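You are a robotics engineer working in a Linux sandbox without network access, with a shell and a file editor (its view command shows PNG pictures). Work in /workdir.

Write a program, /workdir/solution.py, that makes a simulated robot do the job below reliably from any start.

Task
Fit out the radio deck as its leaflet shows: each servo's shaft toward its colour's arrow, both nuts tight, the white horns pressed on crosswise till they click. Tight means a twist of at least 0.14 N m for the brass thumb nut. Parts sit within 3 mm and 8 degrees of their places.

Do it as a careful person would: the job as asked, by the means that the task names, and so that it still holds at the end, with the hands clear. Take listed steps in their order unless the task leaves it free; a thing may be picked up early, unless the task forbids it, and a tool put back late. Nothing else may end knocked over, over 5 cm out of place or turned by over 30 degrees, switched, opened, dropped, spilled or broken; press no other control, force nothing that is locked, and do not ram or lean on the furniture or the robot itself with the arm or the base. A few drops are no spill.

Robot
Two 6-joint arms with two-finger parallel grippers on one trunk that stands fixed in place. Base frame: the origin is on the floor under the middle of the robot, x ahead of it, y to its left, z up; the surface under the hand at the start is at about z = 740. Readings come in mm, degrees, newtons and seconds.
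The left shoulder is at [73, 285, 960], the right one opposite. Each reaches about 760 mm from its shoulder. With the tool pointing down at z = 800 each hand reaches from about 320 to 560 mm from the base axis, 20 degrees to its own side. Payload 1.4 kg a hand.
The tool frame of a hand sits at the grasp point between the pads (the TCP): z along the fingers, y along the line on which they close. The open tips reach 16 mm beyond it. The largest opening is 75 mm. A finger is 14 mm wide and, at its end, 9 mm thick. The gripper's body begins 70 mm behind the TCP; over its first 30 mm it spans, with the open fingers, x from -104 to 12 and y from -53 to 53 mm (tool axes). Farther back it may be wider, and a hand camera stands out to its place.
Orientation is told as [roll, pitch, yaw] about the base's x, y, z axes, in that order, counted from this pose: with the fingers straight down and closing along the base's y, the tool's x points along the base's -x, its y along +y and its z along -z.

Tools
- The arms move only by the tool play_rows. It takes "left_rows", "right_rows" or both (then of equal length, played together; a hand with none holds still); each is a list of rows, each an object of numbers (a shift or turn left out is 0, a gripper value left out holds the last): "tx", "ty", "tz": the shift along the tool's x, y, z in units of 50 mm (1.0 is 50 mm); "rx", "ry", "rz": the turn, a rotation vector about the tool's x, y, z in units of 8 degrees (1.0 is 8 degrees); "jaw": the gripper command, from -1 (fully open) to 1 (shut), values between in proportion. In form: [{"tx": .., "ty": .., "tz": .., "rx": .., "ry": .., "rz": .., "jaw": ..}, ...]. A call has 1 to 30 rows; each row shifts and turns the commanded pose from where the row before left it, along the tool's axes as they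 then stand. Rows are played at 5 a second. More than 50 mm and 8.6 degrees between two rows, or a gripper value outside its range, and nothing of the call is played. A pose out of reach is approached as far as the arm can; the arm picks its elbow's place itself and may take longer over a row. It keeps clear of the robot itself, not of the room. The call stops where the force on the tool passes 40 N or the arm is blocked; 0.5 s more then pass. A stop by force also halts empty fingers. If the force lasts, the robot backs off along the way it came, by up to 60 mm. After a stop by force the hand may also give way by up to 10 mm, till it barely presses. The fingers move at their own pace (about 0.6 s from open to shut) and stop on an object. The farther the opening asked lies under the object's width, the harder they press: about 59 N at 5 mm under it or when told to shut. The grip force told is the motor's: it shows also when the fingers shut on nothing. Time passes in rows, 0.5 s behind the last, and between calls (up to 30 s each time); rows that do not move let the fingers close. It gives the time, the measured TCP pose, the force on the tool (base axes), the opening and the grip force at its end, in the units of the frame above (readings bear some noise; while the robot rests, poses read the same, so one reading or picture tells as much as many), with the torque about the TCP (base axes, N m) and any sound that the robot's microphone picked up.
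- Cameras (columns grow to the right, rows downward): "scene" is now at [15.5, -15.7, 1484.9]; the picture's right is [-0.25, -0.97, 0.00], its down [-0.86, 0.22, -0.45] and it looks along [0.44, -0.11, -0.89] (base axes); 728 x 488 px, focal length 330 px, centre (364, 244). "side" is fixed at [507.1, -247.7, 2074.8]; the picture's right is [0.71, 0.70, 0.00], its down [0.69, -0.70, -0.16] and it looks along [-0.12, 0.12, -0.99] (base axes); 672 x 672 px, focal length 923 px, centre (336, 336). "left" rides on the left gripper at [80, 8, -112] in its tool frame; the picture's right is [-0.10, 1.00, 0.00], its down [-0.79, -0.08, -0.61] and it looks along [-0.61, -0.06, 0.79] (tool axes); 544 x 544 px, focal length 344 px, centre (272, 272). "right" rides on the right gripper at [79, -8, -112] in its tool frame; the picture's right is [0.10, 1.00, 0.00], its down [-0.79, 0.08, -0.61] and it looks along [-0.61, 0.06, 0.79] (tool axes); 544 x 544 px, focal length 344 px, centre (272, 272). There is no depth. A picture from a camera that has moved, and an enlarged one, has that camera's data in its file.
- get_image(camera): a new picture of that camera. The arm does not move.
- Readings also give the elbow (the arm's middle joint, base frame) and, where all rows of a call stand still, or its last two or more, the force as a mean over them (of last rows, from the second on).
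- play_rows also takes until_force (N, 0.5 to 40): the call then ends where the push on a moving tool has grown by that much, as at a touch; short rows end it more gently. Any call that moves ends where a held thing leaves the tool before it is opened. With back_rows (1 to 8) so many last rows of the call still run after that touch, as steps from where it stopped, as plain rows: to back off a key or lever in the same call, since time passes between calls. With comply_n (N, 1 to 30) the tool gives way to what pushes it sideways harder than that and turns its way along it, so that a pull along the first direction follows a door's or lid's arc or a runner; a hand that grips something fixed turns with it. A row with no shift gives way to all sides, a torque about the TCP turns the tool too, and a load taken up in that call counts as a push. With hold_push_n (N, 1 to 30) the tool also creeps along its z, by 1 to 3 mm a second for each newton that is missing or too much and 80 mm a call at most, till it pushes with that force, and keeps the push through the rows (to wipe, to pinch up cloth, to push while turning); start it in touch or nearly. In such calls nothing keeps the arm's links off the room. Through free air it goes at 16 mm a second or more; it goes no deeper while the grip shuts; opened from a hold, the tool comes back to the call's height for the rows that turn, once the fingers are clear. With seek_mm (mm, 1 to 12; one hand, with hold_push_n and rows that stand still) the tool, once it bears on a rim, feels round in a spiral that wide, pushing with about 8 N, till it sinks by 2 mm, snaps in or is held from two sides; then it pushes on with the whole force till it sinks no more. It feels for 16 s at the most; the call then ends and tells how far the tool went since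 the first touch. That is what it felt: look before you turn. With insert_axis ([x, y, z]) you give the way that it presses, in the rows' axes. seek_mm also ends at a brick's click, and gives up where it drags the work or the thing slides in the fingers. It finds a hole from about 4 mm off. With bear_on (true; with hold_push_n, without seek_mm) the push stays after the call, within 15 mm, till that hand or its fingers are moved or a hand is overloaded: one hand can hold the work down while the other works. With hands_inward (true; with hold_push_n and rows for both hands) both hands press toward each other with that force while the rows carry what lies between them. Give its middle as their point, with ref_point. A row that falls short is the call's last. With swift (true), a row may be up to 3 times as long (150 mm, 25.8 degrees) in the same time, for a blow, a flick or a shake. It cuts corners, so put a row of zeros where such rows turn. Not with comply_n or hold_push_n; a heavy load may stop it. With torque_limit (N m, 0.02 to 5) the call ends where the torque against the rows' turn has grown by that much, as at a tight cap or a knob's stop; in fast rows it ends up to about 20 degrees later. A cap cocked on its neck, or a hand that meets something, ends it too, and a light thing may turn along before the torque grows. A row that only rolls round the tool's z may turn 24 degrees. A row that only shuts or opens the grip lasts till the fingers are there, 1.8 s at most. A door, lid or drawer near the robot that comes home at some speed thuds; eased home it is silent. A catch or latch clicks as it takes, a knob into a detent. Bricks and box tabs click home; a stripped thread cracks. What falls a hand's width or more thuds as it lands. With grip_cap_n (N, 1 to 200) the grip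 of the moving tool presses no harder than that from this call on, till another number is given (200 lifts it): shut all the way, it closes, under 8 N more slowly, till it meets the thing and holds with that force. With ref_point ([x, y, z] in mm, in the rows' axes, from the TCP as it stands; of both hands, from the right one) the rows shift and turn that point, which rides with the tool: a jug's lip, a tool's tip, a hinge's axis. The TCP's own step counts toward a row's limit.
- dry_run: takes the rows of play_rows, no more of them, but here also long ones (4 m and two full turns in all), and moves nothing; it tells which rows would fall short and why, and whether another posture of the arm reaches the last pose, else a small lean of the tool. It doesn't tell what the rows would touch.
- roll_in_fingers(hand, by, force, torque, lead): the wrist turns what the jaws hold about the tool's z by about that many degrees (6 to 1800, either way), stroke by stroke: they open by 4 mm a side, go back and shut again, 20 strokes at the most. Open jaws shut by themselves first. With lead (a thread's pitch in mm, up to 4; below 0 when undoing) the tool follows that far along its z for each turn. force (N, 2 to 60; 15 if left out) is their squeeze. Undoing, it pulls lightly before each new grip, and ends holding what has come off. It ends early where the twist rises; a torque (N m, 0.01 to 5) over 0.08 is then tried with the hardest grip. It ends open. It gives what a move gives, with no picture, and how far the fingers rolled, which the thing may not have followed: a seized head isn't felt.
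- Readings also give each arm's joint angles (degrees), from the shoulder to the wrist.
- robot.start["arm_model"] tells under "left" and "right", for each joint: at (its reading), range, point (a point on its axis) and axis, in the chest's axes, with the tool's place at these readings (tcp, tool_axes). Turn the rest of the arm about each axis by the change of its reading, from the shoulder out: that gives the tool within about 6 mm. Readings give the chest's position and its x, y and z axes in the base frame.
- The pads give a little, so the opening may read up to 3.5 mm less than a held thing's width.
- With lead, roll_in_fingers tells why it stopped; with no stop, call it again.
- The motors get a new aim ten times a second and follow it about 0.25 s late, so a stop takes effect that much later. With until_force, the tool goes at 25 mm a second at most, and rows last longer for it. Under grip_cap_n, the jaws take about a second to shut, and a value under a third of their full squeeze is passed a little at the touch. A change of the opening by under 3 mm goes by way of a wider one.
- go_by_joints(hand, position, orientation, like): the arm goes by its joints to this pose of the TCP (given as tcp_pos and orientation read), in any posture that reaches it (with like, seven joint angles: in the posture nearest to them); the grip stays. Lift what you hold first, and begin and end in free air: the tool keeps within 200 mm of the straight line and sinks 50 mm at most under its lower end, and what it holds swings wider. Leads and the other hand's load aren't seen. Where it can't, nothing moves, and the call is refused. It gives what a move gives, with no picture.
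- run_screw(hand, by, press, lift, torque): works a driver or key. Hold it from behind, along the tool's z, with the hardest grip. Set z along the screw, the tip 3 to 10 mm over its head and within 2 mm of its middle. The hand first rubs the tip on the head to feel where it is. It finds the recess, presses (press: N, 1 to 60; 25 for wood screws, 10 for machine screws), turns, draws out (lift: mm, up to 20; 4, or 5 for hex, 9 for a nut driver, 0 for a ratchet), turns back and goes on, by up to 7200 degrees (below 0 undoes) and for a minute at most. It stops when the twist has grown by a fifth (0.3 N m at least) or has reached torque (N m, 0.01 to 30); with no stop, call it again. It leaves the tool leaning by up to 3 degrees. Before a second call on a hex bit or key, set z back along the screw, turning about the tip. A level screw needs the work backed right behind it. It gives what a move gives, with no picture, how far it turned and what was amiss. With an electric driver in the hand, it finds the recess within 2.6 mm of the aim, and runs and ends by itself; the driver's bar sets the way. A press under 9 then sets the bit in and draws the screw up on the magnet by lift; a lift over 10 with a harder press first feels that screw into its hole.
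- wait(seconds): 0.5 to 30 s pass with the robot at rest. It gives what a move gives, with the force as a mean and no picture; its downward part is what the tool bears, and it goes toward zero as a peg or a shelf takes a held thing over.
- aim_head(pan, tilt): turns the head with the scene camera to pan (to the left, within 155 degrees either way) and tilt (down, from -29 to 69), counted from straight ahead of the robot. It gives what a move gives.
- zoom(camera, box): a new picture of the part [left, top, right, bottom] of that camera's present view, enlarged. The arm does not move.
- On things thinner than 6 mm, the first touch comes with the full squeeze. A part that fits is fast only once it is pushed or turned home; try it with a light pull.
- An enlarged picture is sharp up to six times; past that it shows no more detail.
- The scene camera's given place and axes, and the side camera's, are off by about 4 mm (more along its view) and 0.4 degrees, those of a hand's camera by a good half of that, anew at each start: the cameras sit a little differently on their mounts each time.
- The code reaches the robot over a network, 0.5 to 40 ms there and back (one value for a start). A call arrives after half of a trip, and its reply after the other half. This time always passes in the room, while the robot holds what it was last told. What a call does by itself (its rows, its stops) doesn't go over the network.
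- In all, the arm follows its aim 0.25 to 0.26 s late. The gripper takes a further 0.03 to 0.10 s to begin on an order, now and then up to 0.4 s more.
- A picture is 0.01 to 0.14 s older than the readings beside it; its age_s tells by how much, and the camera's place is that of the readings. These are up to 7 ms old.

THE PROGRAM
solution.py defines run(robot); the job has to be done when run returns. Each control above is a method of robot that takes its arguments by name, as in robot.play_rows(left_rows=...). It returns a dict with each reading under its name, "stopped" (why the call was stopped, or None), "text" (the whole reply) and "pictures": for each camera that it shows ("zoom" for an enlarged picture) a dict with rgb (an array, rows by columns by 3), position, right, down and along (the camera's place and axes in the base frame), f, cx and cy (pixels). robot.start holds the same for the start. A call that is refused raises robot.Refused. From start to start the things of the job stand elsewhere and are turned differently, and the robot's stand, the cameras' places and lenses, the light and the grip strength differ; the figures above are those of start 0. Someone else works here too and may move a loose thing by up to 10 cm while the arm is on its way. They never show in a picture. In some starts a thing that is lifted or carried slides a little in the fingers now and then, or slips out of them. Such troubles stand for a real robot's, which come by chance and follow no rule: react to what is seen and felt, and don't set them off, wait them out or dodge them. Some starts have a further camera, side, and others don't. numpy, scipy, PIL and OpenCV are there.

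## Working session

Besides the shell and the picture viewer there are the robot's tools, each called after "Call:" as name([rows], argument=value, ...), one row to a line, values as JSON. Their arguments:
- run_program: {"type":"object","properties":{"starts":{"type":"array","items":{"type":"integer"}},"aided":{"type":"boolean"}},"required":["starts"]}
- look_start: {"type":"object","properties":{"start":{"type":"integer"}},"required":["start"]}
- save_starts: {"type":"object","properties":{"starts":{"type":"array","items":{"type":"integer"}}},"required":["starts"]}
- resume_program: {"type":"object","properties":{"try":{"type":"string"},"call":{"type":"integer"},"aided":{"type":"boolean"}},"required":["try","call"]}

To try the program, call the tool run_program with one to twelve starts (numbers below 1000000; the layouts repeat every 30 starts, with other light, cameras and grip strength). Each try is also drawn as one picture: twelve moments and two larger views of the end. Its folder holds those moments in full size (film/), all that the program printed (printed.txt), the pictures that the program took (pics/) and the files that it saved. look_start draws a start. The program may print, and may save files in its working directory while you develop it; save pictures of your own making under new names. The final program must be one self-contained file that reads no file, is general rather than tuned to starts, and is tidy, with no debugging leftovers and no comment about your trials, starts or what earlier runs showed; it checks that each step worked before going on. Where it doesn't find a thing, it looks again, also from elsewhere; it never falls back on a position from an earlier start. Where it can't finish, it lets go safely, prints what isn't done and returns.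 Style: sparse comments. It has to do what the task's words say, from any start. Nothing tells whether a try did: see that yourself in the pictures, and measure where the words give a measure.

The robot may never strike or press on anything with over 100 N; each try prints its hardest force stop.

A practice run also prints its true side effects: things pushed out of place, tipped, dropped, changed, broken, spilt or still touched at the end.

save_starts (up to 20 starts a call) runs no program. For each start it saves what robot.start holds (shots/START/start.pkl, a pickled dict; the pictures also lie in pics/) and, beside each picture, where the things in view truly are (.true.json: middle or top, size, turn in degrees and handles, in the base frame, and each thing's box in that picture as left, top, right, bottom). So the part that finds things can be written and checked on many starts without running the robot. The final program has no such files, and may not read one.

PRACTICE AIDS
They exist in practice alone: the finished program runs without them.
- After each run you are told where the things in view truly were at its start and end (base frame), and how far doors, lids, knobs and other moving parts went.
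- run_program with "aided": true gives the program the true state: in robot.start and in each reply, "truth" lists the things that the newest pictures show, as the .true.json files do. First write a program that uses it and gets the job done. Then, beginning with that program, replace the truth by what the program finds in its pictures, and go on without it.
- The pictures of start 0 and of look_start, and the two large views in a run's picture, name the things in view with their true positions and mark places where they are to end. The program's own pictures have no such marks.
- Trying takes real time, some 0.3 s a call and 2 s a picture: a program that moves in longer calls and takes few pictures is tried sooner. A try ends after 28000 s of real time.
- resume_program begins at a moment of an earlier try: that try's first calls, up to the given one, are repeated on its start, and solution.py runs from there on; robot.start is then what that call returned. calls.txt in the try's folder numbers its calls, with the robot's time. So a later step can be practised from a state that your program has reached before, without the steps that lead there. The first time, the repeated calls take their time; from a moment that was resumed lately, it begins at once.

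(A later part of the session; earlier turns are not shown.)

```bash
cd /workdir; cat src/h_bench.py src/j_hands.py
```

```text
# ---------------------------------------------------------------- planning and moving about

CRUISE = TABLE + 150
PARKED = {"right": np.array([5.0, -5, 98, 87, 0, 5]), "left": np.array([35.0, -5, 98, 87, 0, 0])}


def joint_path(hand, A, B):
    a, b = joints(hand, A), joints(hand, B)
    n = int(np.ceil(max(np.abs(b - a).max() / 7, 1)))
    while True:
        path = [forward(hand, q) for q in np.linspace(a, b, n + 1)]
        steps = np.array([offset(inv(P) @ Q) for P, Q in zip(path, path[1:])])
        if norm(steps[:, :3]).max() < 36 and norm(steps[:, 3:]).max() < 7.5:
            return path[1:]
        n += 1 + n // 5


def above(T, z):
    return raised(T, max(0.0, z - T[2, 3]))


class Bench:
    """What is known of the workplace, and safe ways through it."""

    def __init__(self, robot):
        self.robot = robot
        self.arms = [Arm(robot, "right"), Arm(robot, "left")]
        self.room = self.deck = None
        self.parts = []

    def obstacles(self, *without):
        walls, things = STAND + [(SURFACE, flat(z=TABLE))], []
        if self.room is not None:
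            walls += [(solid, self.room) for solid in WALLS]
            things += [(solid, self.room) for solid in FITTINGS]
        if self.deck is not None:
            things += [(solid, self.deck) for solid in DECK_BULK]
        carried = [arm.part for arm in self.arms]
        things += [(solid, part.pose) for part in self.parts if part not in (*without, *carried)
                   for solid in part.kind.bulk]
        return Obstacles(walls, things)

    @staticmethod
    def strain(hand, T, opening, obstacles):
        """How awkward it is to bring the hand down to T."""
        room = leeway(joints(hand, T))
        if room < 2 or leeway(joints(hand, above(T, CRUISE))) < 0:
            return np.inf
        fingers, rest = obstacles.gaps(hand, raised(T, 2), opening)
        if fingers < 1.2 or rest < 4:
            return np.inf
        return max(0, 10 - room) / 3 + max(0, 3.5 - fingers) * 2 + max(0, 15 - rest) ** 2 / 10

    def route(self, arm, T, opening):
        start, obstacles = arm.pose, self.obstacles()
        inward = np.array([380.0, 0.35 * BASE[arm.hand][1], 0.0])
        best = -np.inf, None
        for z, pull_a, pull_b in itertools.product((CRUISE, CRUISE + 55), (0, 0.5), (0, 0.5)):
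            A, B = above(start, z), above(T, z)
            A2, B2 = (shifted(P, (inward - P[:3, 3]) * (pull, pull, 0)) for P, pull in ((A, pull_a), (B, pull_b)))
            if min(leeway(joints(arm.hand, P)) for P in (A2, B2)) < -3:
                continue
            middle = between(A, A2) + joint_path(arm.hand, A2, B2) + between(B2, B)
            gap = min(min(obstacles.gaps(arm.hand, P, opening)) for P in middle)
            gap -= min(12, *(min(obstacles.gaps(arm.hand, P, opening)) for P in (A, B))) + 1e-3 * len(middle)
            if gap > best[0]:
                best = gap, between(start, A) + middle + between(B, T)
            if gap > -1:
                break
        if best[1] is None:
            raise Trouble("no way for the arm")
        path = best[1]
        return [P for P, Q in zip(path, [start] + path) if norm(offset(inv(Q) @ P)) > 0.5] or [T]

    def travel(self, arm, T, opening=None):
        for other in self.arms:
            if other is not arm:
                self.park(other)
        arm.parked = False
        arm.follow(self.route(arm, T, max(arm.width, opening or 0)), opening)

    def park(self, arm):
        if not arm.parked:
            arm.follow(self.route(arm, forward(arm.hand, PARKED[arm.hand]), arm.width))
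            arm.parked = True

    def ways_to_take(self, arm, part, grasps, limit):
        obstacles = self.obstacles(part, *self.riders(part))
        for grasp in grasps:
            if grasp.cost > limit():
                return
            T = part.pose @ grasp.entry
            cost, opening = min((self.strain(arm.hand, T, grasp.width + play, obstacles) + extra, grasp.width + play)
                                for play, extra in ((14, 0), (7, 1)))
            if cost < np.inf:
                yield cost + grasp.cost + (arm.hand == "left"), grasp, opening

    def riders(self, part):
        return [other for other in self.parts if other is not part and not other.fitted
                and other.pose[2, 3] > part.pose[2, 3] + 3
                and min(solid.gap(apply(inv(part.pose) @ other.pose, (0, 0, 0))) for solid in part.kind.bulk) < 8]

    def plan_direct(self, part, goals, most_lean):
        """The cheapest (cost, arm, grasp, opening, goal) that takes the part straight to a goal."""
        best, obstacles, known = [np.inf], self.obstacles(part), {}
        grasps = [g for g in part.kind.grasps if not g.roll and not g.along and abs(g.lean) <= most_lean]
        for arm in self.arms:
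            for cost, grasp, opening in self.ways_to_take(arm, part, grasps, lambda: best[0]):
                for goal in goals:
                    T = goal @ grasp.tool
                    key = arm.hand, *T[:3].round(1).ravel(), grasp.width
                    if key not in known:
                        twist = abs(joints(arm.hand, T)[5]) / 120
                        known[key] = self.strain(arm.hand, T, grasp.width + 5, obstacles) + twist
                    if cost + known[key] < best[0]:
                        best = [cost + known[key], arm, grasp, opening, goal]
        return best

    def plan_take(self, part):
        best = [np.inf]
        for arm in self.arms:
            for cost, grasp, opening in self.ways_to_take(arm, part, part.kind.grasps, lambda: best[0]):
                if cost < best[0]:
                    best = [cost, arm, grasp, opening]
        return best

    def free_spots(self, part):
        """Places on the table with room around them, the roomy and handy ones first."""
        (x0, y0), (x1, y1) = WORK_AREA + np.outer((1, -1), (1, 1)) * (part.kind.radius + 20)
        grid = apply(self.room, [(x, y, 3) for x in np.arange(x0, x1, 15) for y in np.arange(y0, y1, 15)])
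        points = self.obstacles(part).points
        room = np.array([norm(points[:, :2] - p[:2]).min() for p in grid]) - part.kind.radius
        on_deck = DECK_BULK[0].gap(apply(inv(self.deck), grid)) < 0
        worth = np.minimum(room, 45) - norm(grid[:, :2] - (420, -150)) / 15
        return [grid[i, :2] for i in np.argsort(-worth) if room[i] > 10 and not on_deck[i]]

    def plan_rest(self, arm, part, grasp, goals, most_lean):
        """Where to set the part down so that it can be taken straight to a goal."""
        obstacles, best = self.obstacles(part), [np.inf, None]
        onward = [(other, g) for other in self.arms for g in part.kind.grasps
                  if not g.roll and not g.along and abs(g.lean) <= most_lean and g.lean % 10 == 0]
        onward = [(cost, other, g) for other, g in onward if (cost := g.cost + (other.hand == "left") + min(
            self.strain(other.hand, goal @ g.tool, g.width + 5, obstacles) for goal in goals[::max(1, len(goals) // 8)])) < np.inf]
        onward = sorted(onward, key=lambda way: way[0])[:6]
        for rank, spot in enumerate(self.free_spots(part)):
            if not onward or rank / 10 + onward[0][0] > best[0]:
                break
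            for yaw in range(0, 360, 30):
                P = flat(*spot, TABLE, yaw)
                cost = rank / 10 + self.strain(arm.hand, P @ grasp.tool, grasp.width + 10, obstacles)
                if cost + onward[0][0] < best[0]:
                    cost += min(extra + self.strain(other.hand, P @ g.tool, g.width + 14, obstacles)
                                + max(0, 25 - leeway(joints(other.hand, P @ g.tool))) / 20 for extra, other, g in onward)
                    if cost < best[0]:
                        best = [cost, P]
        return best[1]


# ---------------------------------------------------------------- taking and bringing

def sight(view, shape, guess, sigma, reach, screens=(), axes=np.eye(3)):
    """fit_edges for poses in the room."""
    T, found, H = fit_edges(view, shape, inv(view.pose) @ guess, sigma, reach, screens, axes=axes)
    return view.pose @ T, found, H


def facing(P, yaw, lean, distance):
    """A pose of the hand whose camera sees P, that far ahead of the fingers."""
    R = turn((0, 0, 1), yaw) @ turn((0, 1, 0), -lean) @ DOWN
    return frame(P - R @ (50 - 0.27 * distance, 0, distance), R)


class Hands(Bench):
    def screens(self, view, *without):
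        """What may hide other things in this picture."""
        camera = inv(view.pose)
        return [(part.kind.shape, camera @ part.pose) for part in self.parts
                if part not in without and norm(part.pose[:3, 3] - view.pose[:3, 3]) < 330]

    def see_deck(self, arm, view, reach=6.0, guess=None):
        guess = self.deck if guess is None else guess
        sigma = np.array([1, 1, 0.7, 0.25, 0.25, 0.3]) * reach
        D, found, H = sight(view, DECK, guess, sigma, reach, self.screens(view))
        if found < 0.7:
            raise Trouble("the deck is not where it was")
        arm.sightings.append((arm.q, inv(view.pose) @ D, H))
        return D

    def learn(self, arm):
        """Looks at the deck from several sides, to learn how far the arm lies from its readings."""
        if len(arm.sightings) >= 3:
            return
        middle, obstacles = apply(self.deck, (0, 0, DECK_TOP)), self.obstacles()
        bearing = np.degrees(np.arctan2(*(middle - BASE[arm.hand])[1::-1]))
        for twist, lean in ((0, 10), (55, 0), (20, 30), (-55, 0), (-20, -12)):
            views = [facing(middle, bearing + twist * share, lean + more, distance) for distance in (150, 220, 300)
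                     for more in (0, 15, 30) for share in (1, 0.4)]
            T = next((T for T in views if T[2, 3] > CRUISE - 20 and self.strain(arm.hand, T, 75, obstacles) < 1), None)
            if T is None:
                continue
            self.travel(arm, T, 75)
            if not arm.sightings:
                arm.find_mount()
            self.see_deck(arm, arm.look(), 16 if len(arm.sightings) < 2 else 8)
            self.deck = calibrate(self.arms, self.deck)

    def see_part(self, arm, part, reach=5.0):
        corners = apply(part.pose, part.kind.corners)
        view = arm.look(np.vstack([corners + (x, y, 0) for x in (-8, 8) for y in (-8, 8)]))
        sigma = (8, 8, 1.5, 0.5, 0.5, 12)
        pose, found, _ = sight(view, part.kind.shape, part.pose, sigma, reach, self.screens(view, part))
        if found < 0.6:
            raise Trouble(f"the {part.kind.name} is not where it was")
        part.pose = pose

    def see_held(self, arm, view, first=False):
        """Between the pads a part can only slide and swing in their plane."""
        part = arm.part
        sigma = (2, 0.6, 2, 0.7, 2, 1.2) if first else (0.7, 0.1, 0.7, 0.1, 1.0, 0.3)
        pose, found, _ = sight(view, part.kind.shape, arm.pose @ arm.held, sigma, 3, axes=arm.held[:3, :3].T)
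        if found < 0.55:
            raise Trouble(f"the {part.kind.name} is not in the fingers as it was")
        arm.held, part.pose = inv(arm.pose) @ pose, pose

    def take(self, arm, part, grasp, opening):
        self.learn(arm)
        rise = part.kind.height + 12
        self.travel(arm, raised(part.pose @ grasp.entry, rise), opening)
        self.see_part(arm, part)
        T = part.pose @ grasp.entry
        arm.move(raised(T, rise / 2))
        arm.move(raised(T, 2), mm=6)
        arm.settle(T, 1.0, 3)
        arm.grip(0)
        arm.part, arm.held, arm.grasp = part, inv(grasp.tool), grasp
        print('grip',arm.width,offset(inv(T)@arm.pose))
        arm.follow(between(arm.pose, raised(T, 35), 12))
        self.see_held(arm, arm.look(apply(arm.pose @ arm.held, part.kind.corners)), first=True)
        print('held',offset(grasp.tool@arm.held))

    def let_go(self, arm, rise=40, play=6):
        part = arm.part
        part.pose = arm.pose @ arm.held
        arm.grip(arm.grasp.width + play)
        arm.part = None
        arm.follow(between(arm.pose, raised(arm.pose, rise), 12))

    def align(self, arm, goal, tolerance=0.6):
        """Brings the held part to a goal given in the deck's frame; gives the deck's pose as seen from there."""
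        for attempt in range(4):
            arm.part.pose = arm.pose @ arm.held
            view = arm.look(apply(self.deck @ goal, [(x, y, z) for x in (-45, 45) for y in (-45, 45) for z in (-5, 25)]))
            self.see_held(arm, view)
            D = self.see_deck(arm, view, 4.0)
            miss = offset(inv(D @ goal) @ arm.part.pose)
            print('miss',miss)
            if norm(miss[:2]) < tolerance and norm(miss[3:]) < 1.0 or attempt == 3:
                return D
            T = D @ goal @ inv(arm.held)
            arm.nudge(T)
            arm.settle(T, tolerance * 0.7, 4)
```

```bash
cd /workdir; cat dev/e7.py dev/dbg.py dev/known.py dev/dv.py dev/truth.py dev/mk.sh dev/lg.sh; ls runs
```

```text
def fetch(B,kind,g,ml=25):
    goals=[B.deck@g@flat(yaw=a) for a in range(0,360,kind.period)]
    d,part=min([(B.plan_direct(p,goals,ml),p) for p in B.parts if p.kind is kind and not p.fitted],key=lambda a:a[0][0])
    cost,arm,grasp,opening,goal=d; log('====',kind.name,cost,grasp.width,grasp.lean); g=inv(B.deck)@goal
    B.take(arm,part,grasp,opening); return arm,part,g
def run(robot):
    global VERBOSE
    B=Hands(Spy(robot)); seed(B,9)
    J=[(SERVOS[c],flat(x,0,18.7,0 if s>0 else 180),25.3) for c,(x,s) in SLOTS.items()]+[(RECEIVER,flat(BED_X,BED_Y,DECK_TOP),6),(BATTERY,flat(BED_X,-BED_Y,DECK_TOP),6),(STRAP,flat(BED_X,0,DECK_TOP+24),14)]
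    rel=lambda: offset(inv(D@g)@arm.pose@arm.held)
    for kind,g,depth in J:
        arm,part,g=fetch(B,kind,g)
        B.travel(arm,raised(B.deck@g@inv(arm.held),depth+6))
        D=B.align(arm,raised(g,depth+3),0.8)
        arm.play(between(arm.aim,raised(arm.aim,depth-6-rel()[2]),2)); log('rel',rel(),arm.force)
        if rel()[2]>depth-2:
            arm.play([arm.aim]*3,hold_push_n=10,seek_mm=3); log('rel',rel())
        arm.play(between(arm.aim,raised(arm.aim,-3-rel()[2]),3)); log('rel',rel(),arm.force)
        B.let_go(arm); part.fitted=True
        v=arm.look(); D=B.see_deck(arm,v); part.pose=sight(v,part.kind.shape,D@g,(2,2,3,2,2,2),4)[0]; log('final',offset(inv(D@g)@part.pose))
    arm,part,g=fetch(B,NUT,flat(BED_X,STUD_Y,DECK_TOP+30),0)
    B.travel(arm,raised(B.deck@g@inv(arm.held),8+6))
    D=B.align(arm,raised(g,8+3),0.8)
    VERBOSE=True
    arm.play(between(arm.aim,raised(arm.aim,2-rel()[2]),2)); log('rel',rel())
    z=3.5
    def at(a,z): return D@g@flat(z=z,yaw=a)@inv(arm.held)
    a0=0
    for i in range(10):
        for a1,a2 in ((a0,15),(15,-75)) if i else ((0,-75),):
            arm.play([arm.command(at(a,z)) for a in np.linspace(a1,a2,int(abs(a2-a1)/7)+2)[1:]],torque_limit=0.25); log('rel',rel())
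            if arm.stopped: break
        a2=rel()[5]
        arm.grip(30); a0=90
        arm.play([arm.command(at(a,z)) for a in np.linspace(a2,a0,26)[1:]])
        v=arm.look(apply(D@g,NUT.corners)); P=sight(v,NUT.shape,D@g@flat(z=z+1),(1,1,3,1,1,1),3)[0]; e=offset(inv(D@g)@P); log('nut',e,'rel',rel())
        z=max(z-0.4,0)
        arm.grip(0,grip_cap_n=20)
    arm.grip(30,grip_cap_n=200); B.let_go(arm); part.fitted=True
    arm,part,g=fetch(B,NUT,flat(BED_X,-STUD_Y,DECK_TOP+30),0)
    B.travel(arm,raised(B.deck@g@inv(arm.held),8+6))
    D=B.align(arm,raised(g,8+3),0.8)
    arm.play(between(arm.aim,raised(arm.aim,3-rel()[2]),2)); log('rel',rel())
    for i in range(2):
        r=B.robot.roll_in_fingers(hand='right',by=900,force=15,torque=0.2,lead=1.0); arm.take(r); log('rel',rel()); arm.look(apply(D@g,NUT.corners))
    arm.aim=arm.read; arm.adrift=True; B.let_go(arm); part.fitted=True
    for c,(x,s) in SLOTS.items():
        arm,part,g=fetch(B,HORN,flat(x,10*s,18.7+39.1))
        B.travel(arm,raised(B.deck@g@inv(arm.held),7+6))
        D=B.align(arm,raised(g,7+3),0.8)
        arm.play(between(arm.aim,raised(arm.aim,3-rel()[2]),2)); log('rel',rel())
        for k in range(5):
            arm.play(between(arm.aim,raised(arm.aim,-3),1.5)); log('rel',rel())
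            if 'click' in arm.text: break
        B.let_go(arm); part.fitted=True
        v=arm.look(apply(D@g,HORN.corners)); part.pose=sight(v,part.kind.shape,D@g,(2,2,3,2,2,5),4)[0]; log('final',offset(inv(D@g)@part.pose))

# ======== debugging wrappers
import os,pickle,sys,time,traceback,builtins
np.set_printoptions(precision=1,suppress=True,linewidth=200)
os.makedirs('dbg',exist_ok=True); LOG=open('log.txt','w',buffering=1); CALLS=[0]
def log(*a): builtins.print(CALLS[0],*a,file=LOG)
def say(*a): builtins.print(*a); log(*a)
print=log
DUMP=open('sights.pkl','wb')
SHAPES={'deck':DECK,'palm':PALM,'f-1':FINGERS[-1],'f1':FINGERS[1],**{k.name:k.shape for k in KINDS}}
def shape_name(s): return next((n for n,x in SHAPES.items() if x is s),'?')
def dbg_draw(view,shape,T,found,screens=()):
    if not hasattr(view,'im'): view.im=view.rgb[:,:,::-1].copy(); view.k=0
    P,n,t=outline(view,shape,T,view.screens+list(screens),spacing=5)
    for u,v in view.pixels(apply(T,P)): cv2.circle(view.im,(int(round(u)),int(round(v))),0,(255,0,255),-1)
    view.k+=1; cv2.putText(view.im,'%.2f'%found,(500,14*view.k),0,0.45,(0,0,255),1)
    cv2.imwrite('dbg/%03d.jpg'%getattr(view,'call',0),view.im,[1,92])
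_sight=sight
def sight(view,shape,guess,sigma,reach,screens=(),*a,**k):
    T,found,H=_sight(view,shape,guess,sigma,reach,screens,*a,**k)
    pickle.dump((getattr(view,'call',0),view.pose,view.f,view.centre,[(shape_name(a),b) for a,b in view.screens],shape_name(shape),guess,sigma,reach,[(shape_name(a),b) for a,b in screens],a,k,T,found),DUMP); DUMP.flush()
    dbg_draw(view,shape,inv(view.pose)@T,found,screens); log('  sight',shape_name(shape),'%.2f'%found,offset(inv(guess)@T))
    return T,found,H
_look=Arm.look
def look(self,*a,**k):
    v=_look(self,*a,**k); v.call=CALLS[0]; cv2.imwrite('dbg/%03d.jpg'%v.call,v.rgb[:,:,::-1],[1,92]); cv2.imwrite('dbg/r%03d.png'%v.call,v.rgb[:,:,::-1]); return v
Arm.look=look
SKIP=('time_s','left_','right_','chest','head pan','right joints','left joints')
class Spy:
    def __init__(s,robot): s.r=robot; s.start=robot.start; s.Refused=robot.Refused
    def __getattr__(s,name):
        def call(**k):
            CALLS[0]+=1; r=getattr(s.r,name)(**k)
            if name not in('zoom','get_image'):
                h='left' if 'left_rows' in k or k.get('hand')=='left' else 'right'
                extra=[l for l in r['text'].split('\n') if not l.startswith(SKIP)]
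                opts={a:(len(b) if a.endswith('rows') and isinstance(b,list) else b) for a,b in k.items()}
                if extra or len(opts)>1 or VERBOSE: log('   ',name,opts,r.get(h+'_tcp_pos'),r.get(h+'_orientation'),'F',r.get(h+'_ft_force'),'T',r.get(h+'_wrist_torque'),'w',r.get(h+'_grip_width'),r.get(h+'_gripper_force'),*extra)
            return r
        return call
VERBOSE=False
def _known(B):
    k={'robot':B.robot}; k.update({'kind%d'%i:x for i,x in enumerate(KINDS)})
    k.update({'cls'+n:c for n,c in globals().items() if isinstance(c,type) and c.__module__==Arm.__module__}); return k
def save(B,extra=None):
    ids={id(v):k for k,v in _known(B).items()}
    class P(pickle.Pickler):
        def persistent_id(s,o): return ids.get(id(o))
    P(open('state_%d.pkl'%CALLS[0],'wb')).dump((B,CALLS[0],extra)); log('=== saved')
def restore(robot,path):
    class F: pass
    f=F(); f.robot=Spy(robot); k=_known(f)
    class U(pickle.Unpickler):
        def persistent_load(s,i): return k[i]
    B,CALLS[0],extra=U(open(path,'rb')).load(); return B
LAYOUTS=[{'holder': (540.0, -100.0), 'things': [('deck', 300.0, -43.0, 740.0, 91.0, 0), ('red', 420.0, -208.0, 740.0, -118.0, 0), ('yellow', 465.0, 100.0, 740.0, -3.0, 0), ('green', 437.0, -119.0, 740.0, 1.0, 0), ('battery', 293.0, -344.0, 740.0, 121.0, 0), ('receiver', 318.0, -258.0, 740.0, -69.0, 0), ('strap', 495.0, -284.0, 740.0, -102.0, 0), ('horn', 484.0, -16.0, 740.0, 77.0, 0), ('horn', 542.0, -172.0, 752.0, 113.0, 0), ('horn', 405.0, -293.0, 740.0, -154.0, 0), ('nut', 504.0, -370.0, 740.0, 162.0, 0), ('nut', 433.0, -359.0, 740.0, 64.0, 0)]}, {'holder': (540.0, -100.0), 'things': [('deck', 319.0, -169.0, 740.0, -86.0, 0), ('red', 451.0, -207.0, 740.0, 32.0, 0), ('yellow', 476.0, -61.0, 740.0, 78.0, 0), ('green', 429.0,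 91.0, 740.0, -8.0, 0), ('battery', 273.0, -376.0, 740.0, -85.0, 0), ('receiver', 547.0, -354.0, 740.0, -57.0, 0), ('strap', 493.0, -274.0, 740.0, -88.0, 0), ('horn', 471.0, 9.0, 740.0, 126.0, 0), ('horn', 429.0, -145.0, 740.0, 59.0, 0), ('horn', 319.0, -339.0, 740.0, -70.0, 0), ('nut', 219.0, -335.0, 740.0, -37.0, 0), ('nut', 449.0, -374.0, 740.0, 65.0, 0)]}, {'holder': (540.0, -100.0), 'things': [('deck', 325.0, -170.0, 740.0, -90.0, 0), ('red', 347.0, 59.0, 740.0, 114.0, 0), ('yellow', 338.0, 126.0, 740.0, -152.0, 0), ('green', 480.0, -37.0, 740.0, 160.0, 0), ('battery', 515.0, -293.0, 740.0, 71.0, 0), ('receiver', 323.0, -331.0, 740.0, -20.0, 0), ('strap', 426.0, -360.0, 740.0, 169.0, 0), ('horn', 535.0, 92.0, 740.0, 16.0, 0), ('horn', 454.0, -200.0, 740.0, 43.0, 0), ('horn', 390.0, -20.0, 740.0, 162.0, 0), ('nut', 246.0, -346.0, 740.0, -125.0, 0), ('nut', 446.0, -140.0, 740.0, -19.0, 0)]}, {'holder': (490.0, -150.0), 'things': [('deck', 270.0, -184.0, 740.0, -90.0, 0), ('red', 429.0, -227.0, 740.0, -91.0, 0), ('yellow', 279.0, -374.0, 740.0, -123.0, 0), ('green', 368.0, -11.0, 740.0, -108.0, 0), ('battery', 190.0, -377.0, 740.0, 63.0, 0), ('receiver', 307.0, -432.0, 740.0, 20.0, 0), ('strap', 429.0, -288.0, 740.0, -94.0, 0), ('horn', 492.0, -386.0, 740.0, -14.0, 0), ('horn', 493.0, -433.0, 740.0, -101.0, 0), ('horn', 395.0, -127.0, 740.0, -54.0, 0), ('nut', 419.0, -371.0, 740.0, 161.0, 0), ('nut', 450.0, -426.0, 740.0, -62.0, 0)]}, {'holder': (590.0, -100.0), 'things': [('deck', 375.0, -179.0, 740.0, 88.0, 0), ('red', 583.0, 38.0, 740.0, 18.0, 0), ('yellow', 377.0, 30.0, 740.0, -171.0, 0), ('green', 507.0, -187.0, 740.0, 31.0, 0), ('battery', 440.0, -368.0, 740.0, 25.0, 0), ('receiver', 566.0, -410.0, 740.0, 23.0, 0), ('strap', 555.0, -264.0, 740.0, -68.0, 0), ('horn',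 498.0, 67.0, 740.0, -154.0, 0), ('horn', 556.0, -268.0, 754.0, 125.0, 0), ('horn', 578.0, -343.0, 740.0, -113.0, 0), ('nut', 515.0, -353.0, 740.0, -136.0, 0), ('nut', 350.0, -346.0, 740.0, 71.0, 0)]}, {'holder': (640.0, -100.0), 'things': [('deck', 410.0, -172.0, 740.0, -97.0, 0), ('red', 602.0, 43.0, 740.0, 90.0, 0), ('yellow', 447.0, 14.0, 740.0, 155.0, 0), ('green', 536.0, -45.0, 740.0, -170.0, 0), ('battery', 489.0, -339.0, 740.0, -31.0, 0), ('receiver', 562.0, -371.0, 740.0, -111.0, 0), ('strap', 566.0, -194.0, 740.0, -31.0, 0), ('horn', 540.0, -157.0, 740.0, -60.0, 0), ('horn', 639.0, -315.0, 740.0, -34.0, 0), ('horn', 525.0, 43.0, 740.0, -139.0, 0), ('nut', 356.0, -384.0, 740.0, 89.0, 0), ('nut', 510.0, -407.0, 740.0, -71.0, 0)]}, {'holder': (640.0, -100.0), 'things': [('deck', 425.0, -170.0, 740.0, -90.0, 0), ('red', 462.0, 75.0, 740.0, -164.0, 0), ('yellow', 498.0, -14.0, 740.0, 73.0, 0), ('green', 613.0, 45.0, 740.0, 137.0, 0), ('battery', 320.0, -188.0, 740.0, -76.0, 0), ('receiver', 636.0, -392.0, 740.0, -140.0, 0), ('strap', 574.0, -236.0, 740.0, -82.0, 0), ('horn', 563.0, -112.0, 740.0, 1.0, 0), ('horn', 524.0, -242.0, 746.0, 90.0, 0), ('horn', 523.0, -296.0, 740.0, -141.0, 0), ('nut', 569.0, -394.0, 740.0, 29.0, 0), ('nut', 453.0, -324.0, 740.0, -75.0, 0)]}, {'holder': (540.0, -100.0), 'things': [('deck', 325.0, -170.0, 740.0, -90.0, 0), ('red', 477.0, -144.0, 740.0, -179.0, 0), ('yellow', 464.0, 67.0, 740.0, -122.0, 0), ('green', 454.0, -17.0, 740.0, -77.0, 0), ('battery', 233.0, -366.0, 740.0, -77.0, 0), ('receiver', 306.0, -381.0, 740.0, 49.0, 0), ('strap', 494.0, -253.0, 740.0, -44.0, 0), ('horn', 475.0, -386.0, 740.0, -83.0, 0), ('horn', 405.0, 131.0, 740.0, 89.0, 0), ('horn', 471.0, -337.0, 740.0, 159.0, 0), ('nut', 231.0, -270.0, 740.0, 13.0, 0), ('nut',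 397.0, -347.0, 740.0, 40.0, 0)]}, {'holder': (540.0, -100.0), 'things': [('deck', 312.0, -142.0, 740.0, -92.0, 0), ('red', 463.0, -174.0, 740.0, -19.0, 0), ('yellow', 469.0, -50.0, 740.0, -98.0, 0), ('green', 361.0, 30.0, 740.0, -51.0, 0), ('battery', 319.0, -339.0, 740.0, 73.0, 0), ('receiver', 506.0, -368.0, 740.0, 89.0, 0), ('strap', 495.0, -239.0, 740.0, -100.0, 0), ('horn', 400.0, -294.0, 740.0, -71.0, 0), ('horn', 423.0, -247.0, 737.0, 132.0, 90), ('horn', 443.0, 40.0, 740.0, -12.0, 0), ('nut', 448.0, -314.0, 740.0, -11.0, 0), ('nut', 418.0, -415.0, 740.0, 8.0, 0)]}, {'holder': (490.0, -150.0), 'things': [('deck', 278.0, -178.0, 740.0, 80.0, 0), ('red', 417.0, -194.0, 740.0, -99.0, 0), ('yellow', 410.0, -103.0, 740.0, 7.0, 0), ('green', 406.0, -43.0, 740.0, 105.0, 0), ('battery', 496.0, -390.0, 740.0, -53.0, 0), ('receiver', 347.0, -350.0, 740.0, 5.0, 0), ('strap', 445.0, -310.0, 740.0, -87.0, 0), ('horn', 419.0, -275.0, 740.0, 25.0, 0), ('horn', 412.0, -374.0, 740.0, -20.0, 0), ('horn', 497.0, -234.0, 752.0, 11.0, 0), ('nut', 410.0, -421.0, 740.0, -117.0, 0), ('nut', 281.0, -402.0, 740.0, -43.0, 0)]}, {'holder': (540.0, -100.0), 'things': [('deck', 323.0, -80.0, 740.0, -99.0, 0), ('red', 261.0, -307.0, 740.0, 93.0, 0), ('yellow', 408.0, 88.0, 740.0, 64.0, 0), ('green', 477.0, -180.0, 740.0, -177.0, 0), ('battery', 252.0, -253.0, 740.0, 129.0, 0), ('receiver', 536.0, -323.0, 740.0, -177.0, 0), ('strap', 496.0, -248.0, 740.0, -91.0, 0), ('horn', 351.0, -291.0, 740.0, 22.0, 0), ('horn', 420.0, -299.0, 740.0, 105.0, 0), ('horn', 439.0, -45.0, 740.0, -7.0, 0), ('nut', 338.0, -337.0, 740.0, -156.0, 0), ('nut', 430.0, -364.0, 740.0, -88.0, 0)]}, {'holder': (490.0, -150.0), 'things': [('deck', 276.0, -30.0, 740.0, -93.0, 0), ('red', 403.0, 33.0, 740.0, 143.0, 0), ('yellow',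 377.0, -263.0, 740.0, 173.0, 0), ('green', 244.0, -364.0, 740.0, -145.0, 0), ('battery', 348.0, -343.0, 740.0, -32.0, 0), ('receiver', 329.0, -458.0, 740.0, -33.0, 0), ('strap', 235.0, -243.0, 740.0, -113.0, 0), ('horn', 322.0, -248.0, 740.0, -117.0, 0), ('horn', 483.0, -460.0, 740.0, 30.0, 0), ('horn', 475.0, -322.0, 740.0, 97.0, 0), ('nut', 390.0, -199.0, 740.0, 110.0, 0), ('nut', 433.0, -388.0, 740.0, 163.0, 0)]}, {'holder': (540.0, -100.0), 'things': [('deck', 308.0, -176.0, 740.0, -81.0, 0), ('red', 437.0, -297.0, 740.0, -166.0, 0), ('yellow', 377.0, 69.0, 740.0, 89.0, 0), ('green', 440.0, -128.0, 740.0, -48.0, 0), ('battery', 538.0, -383.0, 740.0, -9.0, 0), ('receiver', 316.0, -391.0, 740.0, -168.0, 0), ('strap', 501.0, -228.0, 740.0, 75.0, 0), ('horn', 381.0, -9.0, 740.0, 76.0, 0), ('horn', 479.0, -307.0, 740.0, 97.0, 0), ('horn', 454.0, -10.0, 740.0, -66.0, 0), ('nut', 379.0, -401.0, 740.0, 135.0, 0), ('nut', 521.0, -308.0, 740.0, 108.0, 0)]}, {'holder': (640.0, -100.0), 'things': [('deck', 442.0, -78.0, 740.0, 81.0, 0), ('red', 440.0, -355.0, 740.0, -171.0, 0), ('yellow', 598.0, -248.0, 740.0, -71.0, 0), ('green', 525.0, -246.0, 740.0, -127.0, 0), ('battery', 407.0, -241.0, 740.0, 27.0, 0), ('receiver', 371.0, -313.0, 740.0, 131.0, 0), ('strap', 581.0, -390.0, 740.0, 98.0, 0), ('horn', 627.0, -324.0, 740.0, -122.0, 0), ('horn', 544.0, -333.0, 740.0, 73.0, 0), ('horn', 517.0, 88.0, 740.0, -117.0, 0), ('nut', 343.0, -416.0, 740.0, -21.0, 0), ('nut', 330.0, -245.0, 740.0, 122.0, 0)]}, {'holder': (540.0, -100.0), 'things': [('deck', 348.0, -33.0, 740.0, 98.0, 0), ('red', 513.0, -359.0, 740.0, -136.0, 0), ('yellow', 516.0, 84.0, 740.0, 9.0, 0), ('green', 448.0, -206.0, 740.0, -12.0, 0), ('battery', 434.0, -285.0, 740.0, -3.0, 0), ('receiver', 263.0, -329.0, 740.0, 78.0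, 0), ('strap', 493.0, -108.0, 740.0, -178.0, 0), ('horn', 455.0, -334.0, 740.0, -78.0, 0), ('horn', 464.0, 94.0, 740.0, 178.0, 0), ('horn', 507.0, -293.0, 740.0, 7.0, 0), ('nut', 504.0, -248.0, 740.0, 136.0, 0), ('nut', 380.0, -349.0, 740.0, -83.0, 0)]}, {'holder': (540.0, -100.0), 'things': [('deck', 307.0, -152.0, 740.0, -98.0, 0), ('red', 431.0, -153.0, 740.0, -94.0, 0), ('yellow', 452.0, -51.0, 740.0, -90.0, 0), ('green', 437.0, -99.0, 740.0, -88.0, 0), ('battery', 321.0, -313.0, 740.0, -33.0, 0), ('receiver', 242.0, -366.0, 740.0, 94.0, 0), ('strap', 459.0, -319.0, 740.0, -29.0, 0), ('horn', 530.0, 48.0, 740.0, 78.0, 0), ('horn', 448.0, 17.0, 740.0, 3.0, 0), ('horn', 344.0, 96.0, 740.0, 162.0, 0), ('nut', 474.0, -407.0, 740.0, 92.0, 0), ('nut', 525.0, -424.0, 740.0, 165.0, 0)]}, {'holder': (540.0, -100.0), 'things': [('deck', 318.0, -162.0, 740.0, -83.0, 0), ('red', 434.0, -139.0, 740.0, 163.0, 0), ('yellow', 354.0, 111.0, 740.0, -39.0, 0), ('green', 457.0, -263.0, 740.0, -66.0, 0), ('battery', 296.0, -404.0, 740.0, -96.0, 0), ('receiver', 371.0, -397.0, 740.0, -128.0, 0), ('strap', 549.0, -278.0, 740.0, -178.0, 0), ('horn', 291.0, 54.0, 740.0, -43.0, 0), ('horn', 444.0, 12.0, 740.0, -175.0, 0), ('horn', 382.0, -327.0, 740.0, -72.0, 0), ('nut', 319.0, -322.0, 740.0, -49.0, 0), ('nut', 518.0, 27.0, 740.0, -28.0, 0)]}, {'holder': (690.0, -250.0), 'things': [('deck', 475.0, -320.0, 740.0, -90.0, 0), ('red', 648.0, -490.0, 740.0, 145.0, 0), ('yellow', 689.0, -97.0, 740.0, -122.0, 0), ('green', 370.0, -393.0, 740.0, -174.0, 0), ('battery', 423.0, -488.0, 740.0, 95.0, 0), ('receiver', 527.0, -487.0, 740.0, 127.0, 0), ('strap', 480.0, -69.0, 740.0, 159.0, 0), ('horn', 614.0, -226.0, 740.0, -87.0, 0), ('horn', 590.0, -298.0, 740.0, -56.0, 0), ('horn', 532.0, -572.0, 740.0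, -124.0, 0), ('nut', 673.0, -414.0, 740.0, -103.0, 0), ('nut', 600.0, -404.0, 740.0, 92.0, 0)]}, {'holder': (590.0, -150.0), 'things': [('deck', 359.0, -223.0, 740.0, -93.0, 0), ('red', 473.0, 21.0, 740.0, -2.0, 0), ('yellow', 499.0, -89.0, 740.0, 95.0, 0), ('green', 408.0, -23.0, 740.0, -119.0, 0), ('battery', 306.0, -390.0, 740.0, 27.0, 0), ('receiver', 546.0, -433.0, 740.0, -151.0, 0), ('strap', 517.0, -305.0, 740.0, -56.0, 0), ('horn', 529.0, -212.0, 740.0, -55.0, 0), ('horn', 518.0, -140.0, 740.0, 94.0, 0), ('horn', 477.0, -217.0, 740.0, 32.0, 0), ('nut', 465.0, -408.0, 740.0, -97.0, 0), ('nut', 392.0, -415.0, 740.0, -25.0, 0)]}, {'holder': (540.0, -100.0), 'things': [('deck', 310.0, -126.0, 740.0, -80.0, 0), ('red', 373.0, -329.0, 740.0, -137.0, 0), ('yellow', 355.0, 46.0, 740.0, 48.0, 0), ('green', 452.0, -119.0, 740.0, 44.0, 0), ('battery', 271.0, -354.0, 740.0, -120.0, 0), ('receiver', 510.0, -362.0, 740.0, -130.0, 0), ('strap', 446.0, -221.0, 740.0, -5.0, 0), ('horn', 440.0, 15.0, 740.0, 139.0, 0), ('horn', 459.0, -43.0, 740.0, 66.0, 0), ('horn', 511.0, -280.0, 740.0, 138.0, 0), ('nut', 392.0, -405.0, 740.0, 99.0, 0), ('nut', 254.0, -422.0, 740.0, 130.0, 0)]}, {'holder': (490.0, -100.0), 'things': [('deck', 264.0, -187.0, 740.0, -90.0, 0), ('red', 352.0, 83.0, 740.0, -126.0, 0), ('yellow', 375.0, -2.0, 740.0, -73.0, 0), ('green', 225.0, -351.0, 740.0, -80.0, 0), ('battery', 441.0, -309.0, 740.0, 48.0, 0), ('receiver', 427.0, -57.0, 740.0, 26.0, 0), ('strap', 388.0, -160.0, 740.0, 33.0, 0), ('horn', 380.0, -242.0, 740.0, 80.0, 0), ('horn', 411.0, -170.0, 740.0, 45.0, 0), ('horn', 380.0, -288.0, 740.0, -15.0, 0), ('nut', 482.0, -238.0, 740.0, 174.0, 0), ('nut', 398.0, -401.0, 740.0, -8.0, 0)]}, {'holder': (540.0, -150.0), 'things': [('deck', 334.0, -245.0, 740.0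, -89.0, 0), ('red', 484.0, -257.0, 740.0, -2.0, 0), ('yellow', 343.0, -3.0, 740.0, -64.0, 0), ('green', 418.0, 105.0, 740.0, -87.0, 0), ('battery', 432.0, -409.0, 740.0, 7.0, 0), ('receiver', 356.0, -438.0, 740.0, -33.0, 0), ('strap', 462.0, -158.0, 740.0, 37.0, 0), ('horn', 257.0, -87.0, 740.0, 6.0, 0), ('horn', 470.0, -21.0, 740.0, -80.0, 0), ('horn', 450.0, -318.0, 740.0, 119.0, 0), ('nut', 283.0, -463.0, 740.0, 101.0, 0), ('nut', 553.0, -309.0, 740.0, -14.0, 0)]}, {'holder': (590.0, -100.0), 'things': [('deck', 382.0, -83.0, 740.0, 96.0, 0), ('red', 516.0, -137.0, 740.0, -99.0, 0), ('yellow', 465.0, 94.0, 740.0, -96.0, 0), ('green', 497.0, -3.0, 740.0, 9.0, 0), ('battery', 350.0, -273.0, 740.0, -19.0, 0), ('receiver', 429.0, -310.0, 740.0, 6.0, 0), ('strap', 506.0, -264.0, 740.0, -86.0, 0), ('horn', 508.0, -336.0, 740.0, 153.0, 0), ('horn', 371.0, -371.0, 740.0, -163.0, 0), ('horn', 493.0, -227.0, 740.0, -2.0, 0), ('nut', 320.0, -402.0, 740.0, -81.0, 0), ('nut', 283.0, -304.0, 740.0, 58.0, 0)]}, {'holder': (490.0, -200.0), 'things': [('deck', 245.0, -259.0, 740.0, -93.0, 0), ('red', 353.0, -93.0, 740.0, -169.0, 0), ('yellow', 375.0, -386.0, 740.0, 168.0, 0), ('green', 409.0, -38.0, 740.0, -6.0, 0), ('receiver', 424.0, -487.0, 740.0, 133.0, 0), ('strap', 392.0, -281.0, 740.0, 101.0, 0), ('horn', 397.0, -213.0, 740.0, 70.0, 0), ('horn', 365.0, -468.0, 740.0, 100.0, 0), ('horn', 420.0, -342.0, 740.0, -66.0, 0), ('nut', 248.0, -406.0, 740.0, -21.0, 0), ('nut', 442.0, -422.0, 740.0, 94.0, 0)]}, {'holder': (540.0, -100.0), 'things': [('deck', 303.0, -168.0, 740.0, -80.0, 0), ('red', 364.0, 17.0, 740.0, 90.0, 0), ('yellow', 497.0, 34.0, 740.0, 84.0, 0), ('green', 440.0, -171.0, 740.0, 75.0, 0), ('battery', 363.0, -353.0, 740.0, -110.0, 0), ('receiver', 498.0, -341.0, 740.0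, -72.0, 0), ('strap', 511.0, -233.0, 740.0, -78.0, 0), ('horn', 437.0, -337.0, 740.0, 137.0, 0), ('horn', 420.0, -261.0, 740.0, -88.0, 0), ('horn', 545.0, -229.0, 746.0, 58.0, 0), ('nut', 346.0, -408.0, 740.0, -178.0, 0), ('nut', 249.0, -321.0, 740.0, 35.0, 0)]}, {'holder': (590.0, -150.0), 'things': [('deck', 351.0, -185.0, 740.0, -89.0, 0), ('red', 423.0, -425.0, 740.0, -103.0, 0), ('yellow', 426.0, -27.0, 740.0, 8.0, 0), ('green', 523.0, -369.0, 740.0, 42.0, 0), ('battery', 412.0, -365.0, 740.0, -5.0, 0), ('receiver', 588.0, -439.0, 740.0, -25.0, 0), ('strap', 519.0, -288.0, 740.0, -68.0, 0), ('horn', 468.0, -372.0, 740.0, -82.0, 0), ('horn', 530.0, 9.0, 740.0, 116.0, 0), ('horn', 470.0, -128.0, 740.0, -52.0, 0), ('nut', 533.0, -115.0, 740.0, 135.0, 0), ('nut', 343.0, -418.0, 740.0, 133.0, 0)]}, {'holder': (540.0, -150.0), 'things': [('deck', 325.0, -220.0, 740.0, -90.0, 0), ('red', 333.0, -1.0, 740.0, 23.0, 0), ('yellow', 446.0, -71.0, 740.0, -63.0, 0), ('green', 446.0, 34.0, 740.0, 129.0, 0), ('battery', 456.0, -363.0, 740.0, -125.0, 0), ('receiver', 459.0, -137.0, 740.0, -2.0, 0), ('strap', 486.0, -312.0, 740.0, -91.0, 0), ('horn', 434.0, -213.0, 740.0, 155.0, 0), ('horn', 507.0, -289.0, 740.0, -36.0, 0), ('horn', 329.0, -394.0, 740.0, 78.0, 0), ('nut', 488.0, -241.0, 740.0, 5.0, 0), ('nut', 373.0, -447.0, 740.0, 156.0, 0)]}, {'holder': (540.0, -100.0), 'things': [('deck', 315.0, -179.0, 740.0, -81.0, 0), ('red', 392.0, 80.0, 740.0, -47.0, 0), ('yellow', 410.0, -9.0, 740.0, -179.0, 0), ('green', 456.0, -360.0, 740.0, -177.0, 0), ('battery', 306.0, -385.0, 740.0, -33.0, 0), ('receiver', 516.0, -403.0, 740.0, -96.0, 0), ('strap', 491.0, -231.0, 740.0, -117.0, 0), ('horn', 447.0, -153.0, 740.0, -70.0, 0), ('horn', 484.0, -93.0, 740.0, 103.0, 0), ('horn', 489.0, -156.0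, 740.0, -115.0, 0), ('nut', 369.0, -364.0, 740.0, -51.0, 0), ('nut', 536.0, -302.0, 740.0, -40.0, 0)]}, {'holder': (640.0, -100.0), 'things': [('deck', 404.0, -158.0, 740.0, -100.0, 0), ('red', 379.0, 46.0, 740.0, -164.0, 0), ('yellow', 584.0, 21.0, 740.0, 105.0, 0), ('green', 449.0, 8.0, 740.0, 128.0, 0), ('battery', 353.0, -388.0, 740.0, -51.0, 0), ('receiver', 527.0, -152.0, 740.0, 84.0, 0), ('strap', 458.0, -373.0, 740.0, -141.0, 0), ('horn', 540.0, -258.0, 740.0, 144.0, 0), ('horn', 615.0, -287.0, 740.0, -75.0, 0), ('horn', 553.0, -86.0, 740.0, -79.0, 0), ('nut', 644.0, -375.0, 740.0, -139.0, 0), ('nut', 338.0, -311.0, 740.0, 155.0, 0)]}, {'holder': (490.0, -100.0), 'things': [('deck', 259.0, -176.0, 740.0, -93.0, 0), ('red', 427.0, -8.0, 740.0, 168.0, 0), ('yellow', 347.0, 34.0, 740.0, -131.0, 0), ('green', 425.0, -351.0, 740.0, 66.0, 0), ('battery', 273.0, -371.0, 740.0, 5.0, 0), ('receiver', 344.0, -354.0, 740.0, 39.0, 0), ('strap', 445.0, -253.0, 740.0, -108.0, 0), ('horn', 500.0, 36.0, 740.0, -28.0, 0), ('horn', 496.0, -240.0, 740.0, -37.0, 180), ('horn', 368.0, -231.0, 740.0, -26.0, 0), ('nut', 226.0, -326.0, 740.0, 173.0, 0), ('nut', 381.0, -143.0, 740.0, 132.0, 0)]}]
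def seed(B,i):
    K={'red':SERVOS['red'],'green':SERVOS['green'],'yellow':SERVOS['yellow'],'battery':BATTERY,'receiver':RECEIVER,'strap':STRAP,'horn':HORN,'nut':NUT}
    L=LAYOUTS[i]; B.room=flat(*L['holder'],740)
    for n,x,y,z,yaw,t in L['things']:
        if n=='deck': B.deck=flat(x,y,z,yaw)
        else: B.parts.append(Part(K[n],flat(x,y,z,yaw)))
import sys,glob,pickle,json,os,time
sys.path.insert(0,'/workdir'); sys.path.insert(0,'/workdir/dev')
exec(''.join(open(f).read() for f in sorted(glob.glob('/workdir/src/[a-y]_*.py'))))
from mont import mont
from util import load
np.set_printoptions(precision=2,suppress=True,linewidth=170)
def draw(view,items,im=None,scale=1):
    if im is None: im=cv2.resize(view.rgb[:,:,::-1].copy(),None,fx=scale,fy=scale,interpolation=cv2.INTER_CUBIC)
    for it in items:
        shape,T=it[:2]; col=it[2] if len(it)>2 else (255,0,255)
        P,n,t=outline(view,shape,T,[s for s in view.screens if s[0] is not shape],spacing=3)
        for u,v in (view.pixels(apply(T,P))+0.5)*scale: cv2.circle(im,(int(u),int(v)),0 if scale<2 else 1,col,-1)
    return im
def rpose(r,h): return frame(r[h+'_tcp_pos'],Rotation.from_euler('xyz',r[h+'_orientation'],degrees=True).as_matrix()@DOWN)
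def hand_screens(M,w): return [(FINGERS[s],inv(M)@flat(0,s*w/2)) for s in (-1,1)]+[(PALM,inv(M))]
import json,glob,numpy as np
def truth(i):
    out=[]
    for f in sorted(glob.glob(f'/workdir/shots/{i%30}/pics/*.true.json')):
        for t in json.load(open(f))['things']:
            if not any(o['name']==t['name'] and np.allclose(o['centre'],t['centre'],atol=1.5) for o in out): out.append(t)
    return out
if __name__=='__main__':
  for i in range(30):
    T=truth(i); h=[t for t in T if t['name']=='horn holder']
    ref=h[0]['centre'] if h else None
    n=sum(any(k in t['name'] for k in ('servo','receiver','battery','strap','thumb nut')) for t in T)
    print(i,ref and ref[:2],h and h[0]['yaw'],n,[(t['name'][:12],[int(a-b) for a,b in zip(t['centre'],(ref or [0,0])[:2]+[740])],t['yaw'],t['tilt'],t['size']) for t in T if 'leaflet' in t['name']],[(t['name'][:10],[int(a-b) for a,b in zip(t['centre'],(ref or [0,0])[:2]+[740])]) for t in T if not any(k in t['name'] for k in ('servo','receiver','battery','strap','thumb nut','leaflet','deck','holder','black prop'))])
KEYS={'red servo':'red','green servo':'green','yellow servo':'yellow','blue radio battery':'battery','grey receiver':'receiver','black clamp strap':'strap','white servo horn':'horn','brass thumb nut':'nut','plywood deck':'deck'}
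def layout(i):
    T=truth(i); c=[t for t in T if t['name']=='red nose cone'][0]['centre']
    return dict(holder=(c[0]+190,c[1]-340),things=[(KEYS[t['name']],t['centre'][0],t['centre'][1],t['foot_top_z'][0],t['yaw'],t['tilt']) for t in T if t['name'] in KEYS])
#!/bin/bash
cd /workdir; cat src/[a-y]_*.py "$@" > solution.py; python -m py_compile solution.py && rm -rf __pycache__
#!/bin/bash
sed "s/play_rows //; s/'right_rows'/R/; s/'left_rows'/L/; s/the force on the tool changed by as much as was asked; the commanded pose now lies on the row's line, as far along as the tool got/FORCE/" /workdir/runs/$1/log.txt | cut -c1-${2:-420}
003_start2
004_start2
004_start32
004_start62
004_start7
005_start2
006_start2
007_start2
008_start2
008_start32
009_start2
009_start32
010_start15
011_start9
012_start9
013_start9
```

Call:
run_program(starts=[9,39])

```text
start 9: the program crashed; ended at 64 s after 39 calls; force stops 0; side effects: none; picture: runs/014_start9/film.png
truly, at the start (base frame, mm): plywood deck middle [278.0, -178.0, 781.0], turned 80.0 degrees; red servo middle [417.0, -194.0, 763.0], turned -99.0 degrees; yellow servo middle [410.0, -103.0, 763.0], turned 7.0 degrees; green servo middle [406.0, -43.0, 763.0], turned 105.0 degrees; blue radio battery middle [496.0, -390.0, 752.0], turned -53.0 degrees; grey receiver middle [347.0, -350.0, 752.0], turned 5.0 degrees; black clamp strap middle [445.0, -310.0, 747.0], turned -87.0 degrees; white servo horn middle [419.0, -275.0, 745.0], turned 25.0 degrees; white servo horn middle [412.0, -374.0, 745.0], turned -20.0 degrees; white servo horn middle [497.0, -234.0, 757.0], turned 11.0 degrees; brass thumb nut middle [410.0, -421.0, 745.0], turned -117.0 degrees; brass thumb nut middle [281.0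, -402.0, 745.0], turned -43.0 degrees; red nose cone middle [300.0, 190.0, 871.0], turned -90.0 degrees; broken black propeller middle [300.0, 200.0, 843.0], turned -90.0 degrees; horn holder middle [490.0, -150.0, 748.0], turned -90.0 degrees; orange propeller middle [465.0, 180.0, 771.0], turned -90.0 degrees
truly, at the end (base frame, mm): plywood deck middle [278.0, -178.0, 781.0], turned 80.0 degrees; red servo middle [417.0, -194.0, 763.0], turned -99.0 degrees; yellow servo middle [410.0, -103.0, 763.0], turned 7.0 degrees; green servo middle [280.0, -166.0, 781.0], turned 80.0 degrees; blue radio battery middle [496.0, -390.0, 752.0], turned -53.0 degrees; grey receiver middle [347.0, -350.0, 752.0], turned 5.0 degrees; black clamp strap middle [445.0, -310.0, 747.0], turned -87.0 degrees; white servo horn middle [419.0, -275.0, 745.0], turned 25.0 degrees; white servo horn middle [412.0, -374.0, 745.0], turned -20.0 degrees; white servo horn middle [497.0, -234.0, 757.0], turned 11.0 degrees; brass thumb nut middle [410.0, -421.0, 745.0], turned -117.0 degrees; brass thumb nut middle [281.0, -402.0, 745.0], turned -43.0 degrees; horn holder middle [490.0, -150.0, 748.0], turned -90.0 degrees; radio deck leaflet middle [634.0, -220.0, 873.0], turned -90.0 degrees; red nose cone middle [300.0, 190.0, 871.0], turned -90.0 degrees; broken black propeller middle [300.0, 200.0, 843.0], turned -90.0 degrees
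Traceback (most recent call last):
  File "solution.py", line 996, in run
    arm,part,g=fetch(B,kind,g)
               ~~~~~^^^^^^^^^^
  File "solution.py", line 989, in fetch
    B.take(arm,part,grasp,opening); return arm,part,g
    ~~~~~~^^^^^^^^^^^^^^^^^^^^^^^^
  File "solution.py", line 890, in take
    self.see_part(arm, part)
    ~~~~~~~~~~~~~^^^^^^^^^^^
  File "solution.py", line 874, in see_part
    raise Trouble(f"the {part.kind.name} is not where it was")
<run_path>.Trouble: the yellow servo is not where it was

start 39: the program crashed; ended at 19 s after 14 calls; force stops 0; side effects: none; picture: runs/014_start39/film.png
truly, at the start (base frame, mm): plywood deck middle [278.0, -178.0, 781.0], turned 80.0 degrees; red servo middle [417.0, -194.0, 763.0], turned -99.0 degrees; yellow servo middle [410.0, -103.0, 763.0], turned 7.0 degrees; green servo middle [406.0, -42.0, 763.0], turned 105.0 degrees; blue radio battery middle [496.0, -390.0, 752.0], turned -53.0 degrees; grey receiver middle [347.0, -350.0, 752.0], turned 5.0 degrees; black clamp strap middle [445.0, -310.0, 747.0], turned -87.0 degrees; white servo horn middle [420.0, -275.0, 745.0], turned 25.0 degrees; white servo horn middle [412.0, -374.0, 745.0], turned -20.0 degrees; white servo horn middle [497.0, -234.0, 757.0], turned 11.0 degrees; brass thumb nut middle [410.0, -421.0, 745.0], turned -117.0 degrees; brass thumb nut middle [281.0, -402.0, 745.0], turned -43.0 degrees; red nose cone middle [300.0, 190.0, 871.0], turned -90.0 degrees; broken black propeller middle [300.0, 200.0, 843.0], turned -90.0 degrees; orange propeller middle [465.0, 180.0, 771.0], turned -90.0 degrees; propeller holder middle [465.0, 180.0, 759.0], turned -90.0 degrees
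truly, at the end (base frame, mm): plywood deck middle [278.0, -178.0, 781.0], turned 80.0 degrees; red servo middle [417.0, -194.0, 763.0], turned -99.0 degrees; yellow servo middle [410.0, -103.0, 763.0], turned 7.0 degrees; green servo middle [406.0, -42.0, 763.0], turned 105.0 degrees; blue radio battery middle [496.0, -390.0, 752.0], turned -53.0 degrees; grey receiver middle [347.0, -350.0, 752.0], turned 5.0 degrees; black clamp strap middle [445.0, -310.0, 747.0], turned -87.0 degrees; white servo horn middle [420.0, -275.0, 745.0], turned 25.0 degrees; white servo horn middle [412.0, -374.0, 745.0], turned -20.0 degrees; white servo horn middle [497.0, -234.0, 757.0], turned 11.0 degrees; brass thumb nut middle [410.0, -421.0, 745.0], turned -117.0 degrees; brass thumb nut middle [281.0, -402.0, 745.0], turned -43.0 degrees; horn holder middle [490.0, -150.0, 748.0], turned -90.0 degrees; orange propeller middle [465.0, 180.0, 771.0], turned -90.0 degrees; propeller holder middle [465.0, 180.0, 759.0], turned -90.0 degrees; red nose cone middle [300.0, 190.0, 871.0], turned -90.0 degrees
Traceback (most recent call last):
  File "solution.py", line 996, in run
    arm,part,g=fetch(B,kind,g)
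               ~~~~~^^^^^^^^^^
  File "solution.py", line 989, in fetch
    B.take(arm,part,grasp,opening); return arm,part,g
    ~~~~~~^^^^^^^^^^^^^^^^^^^^^^^^
  File "solution.py", line 890, in take
    self.see_part(arm, part)
    ~~~~~~~~~~~~~^^^^^^^^^^^
  File "solution.py", line 874, in see_part
    raise Trouble(f"the {part.kind.name} is not where it was")
<run_path>.Trouble: the green servo is not where it was
```

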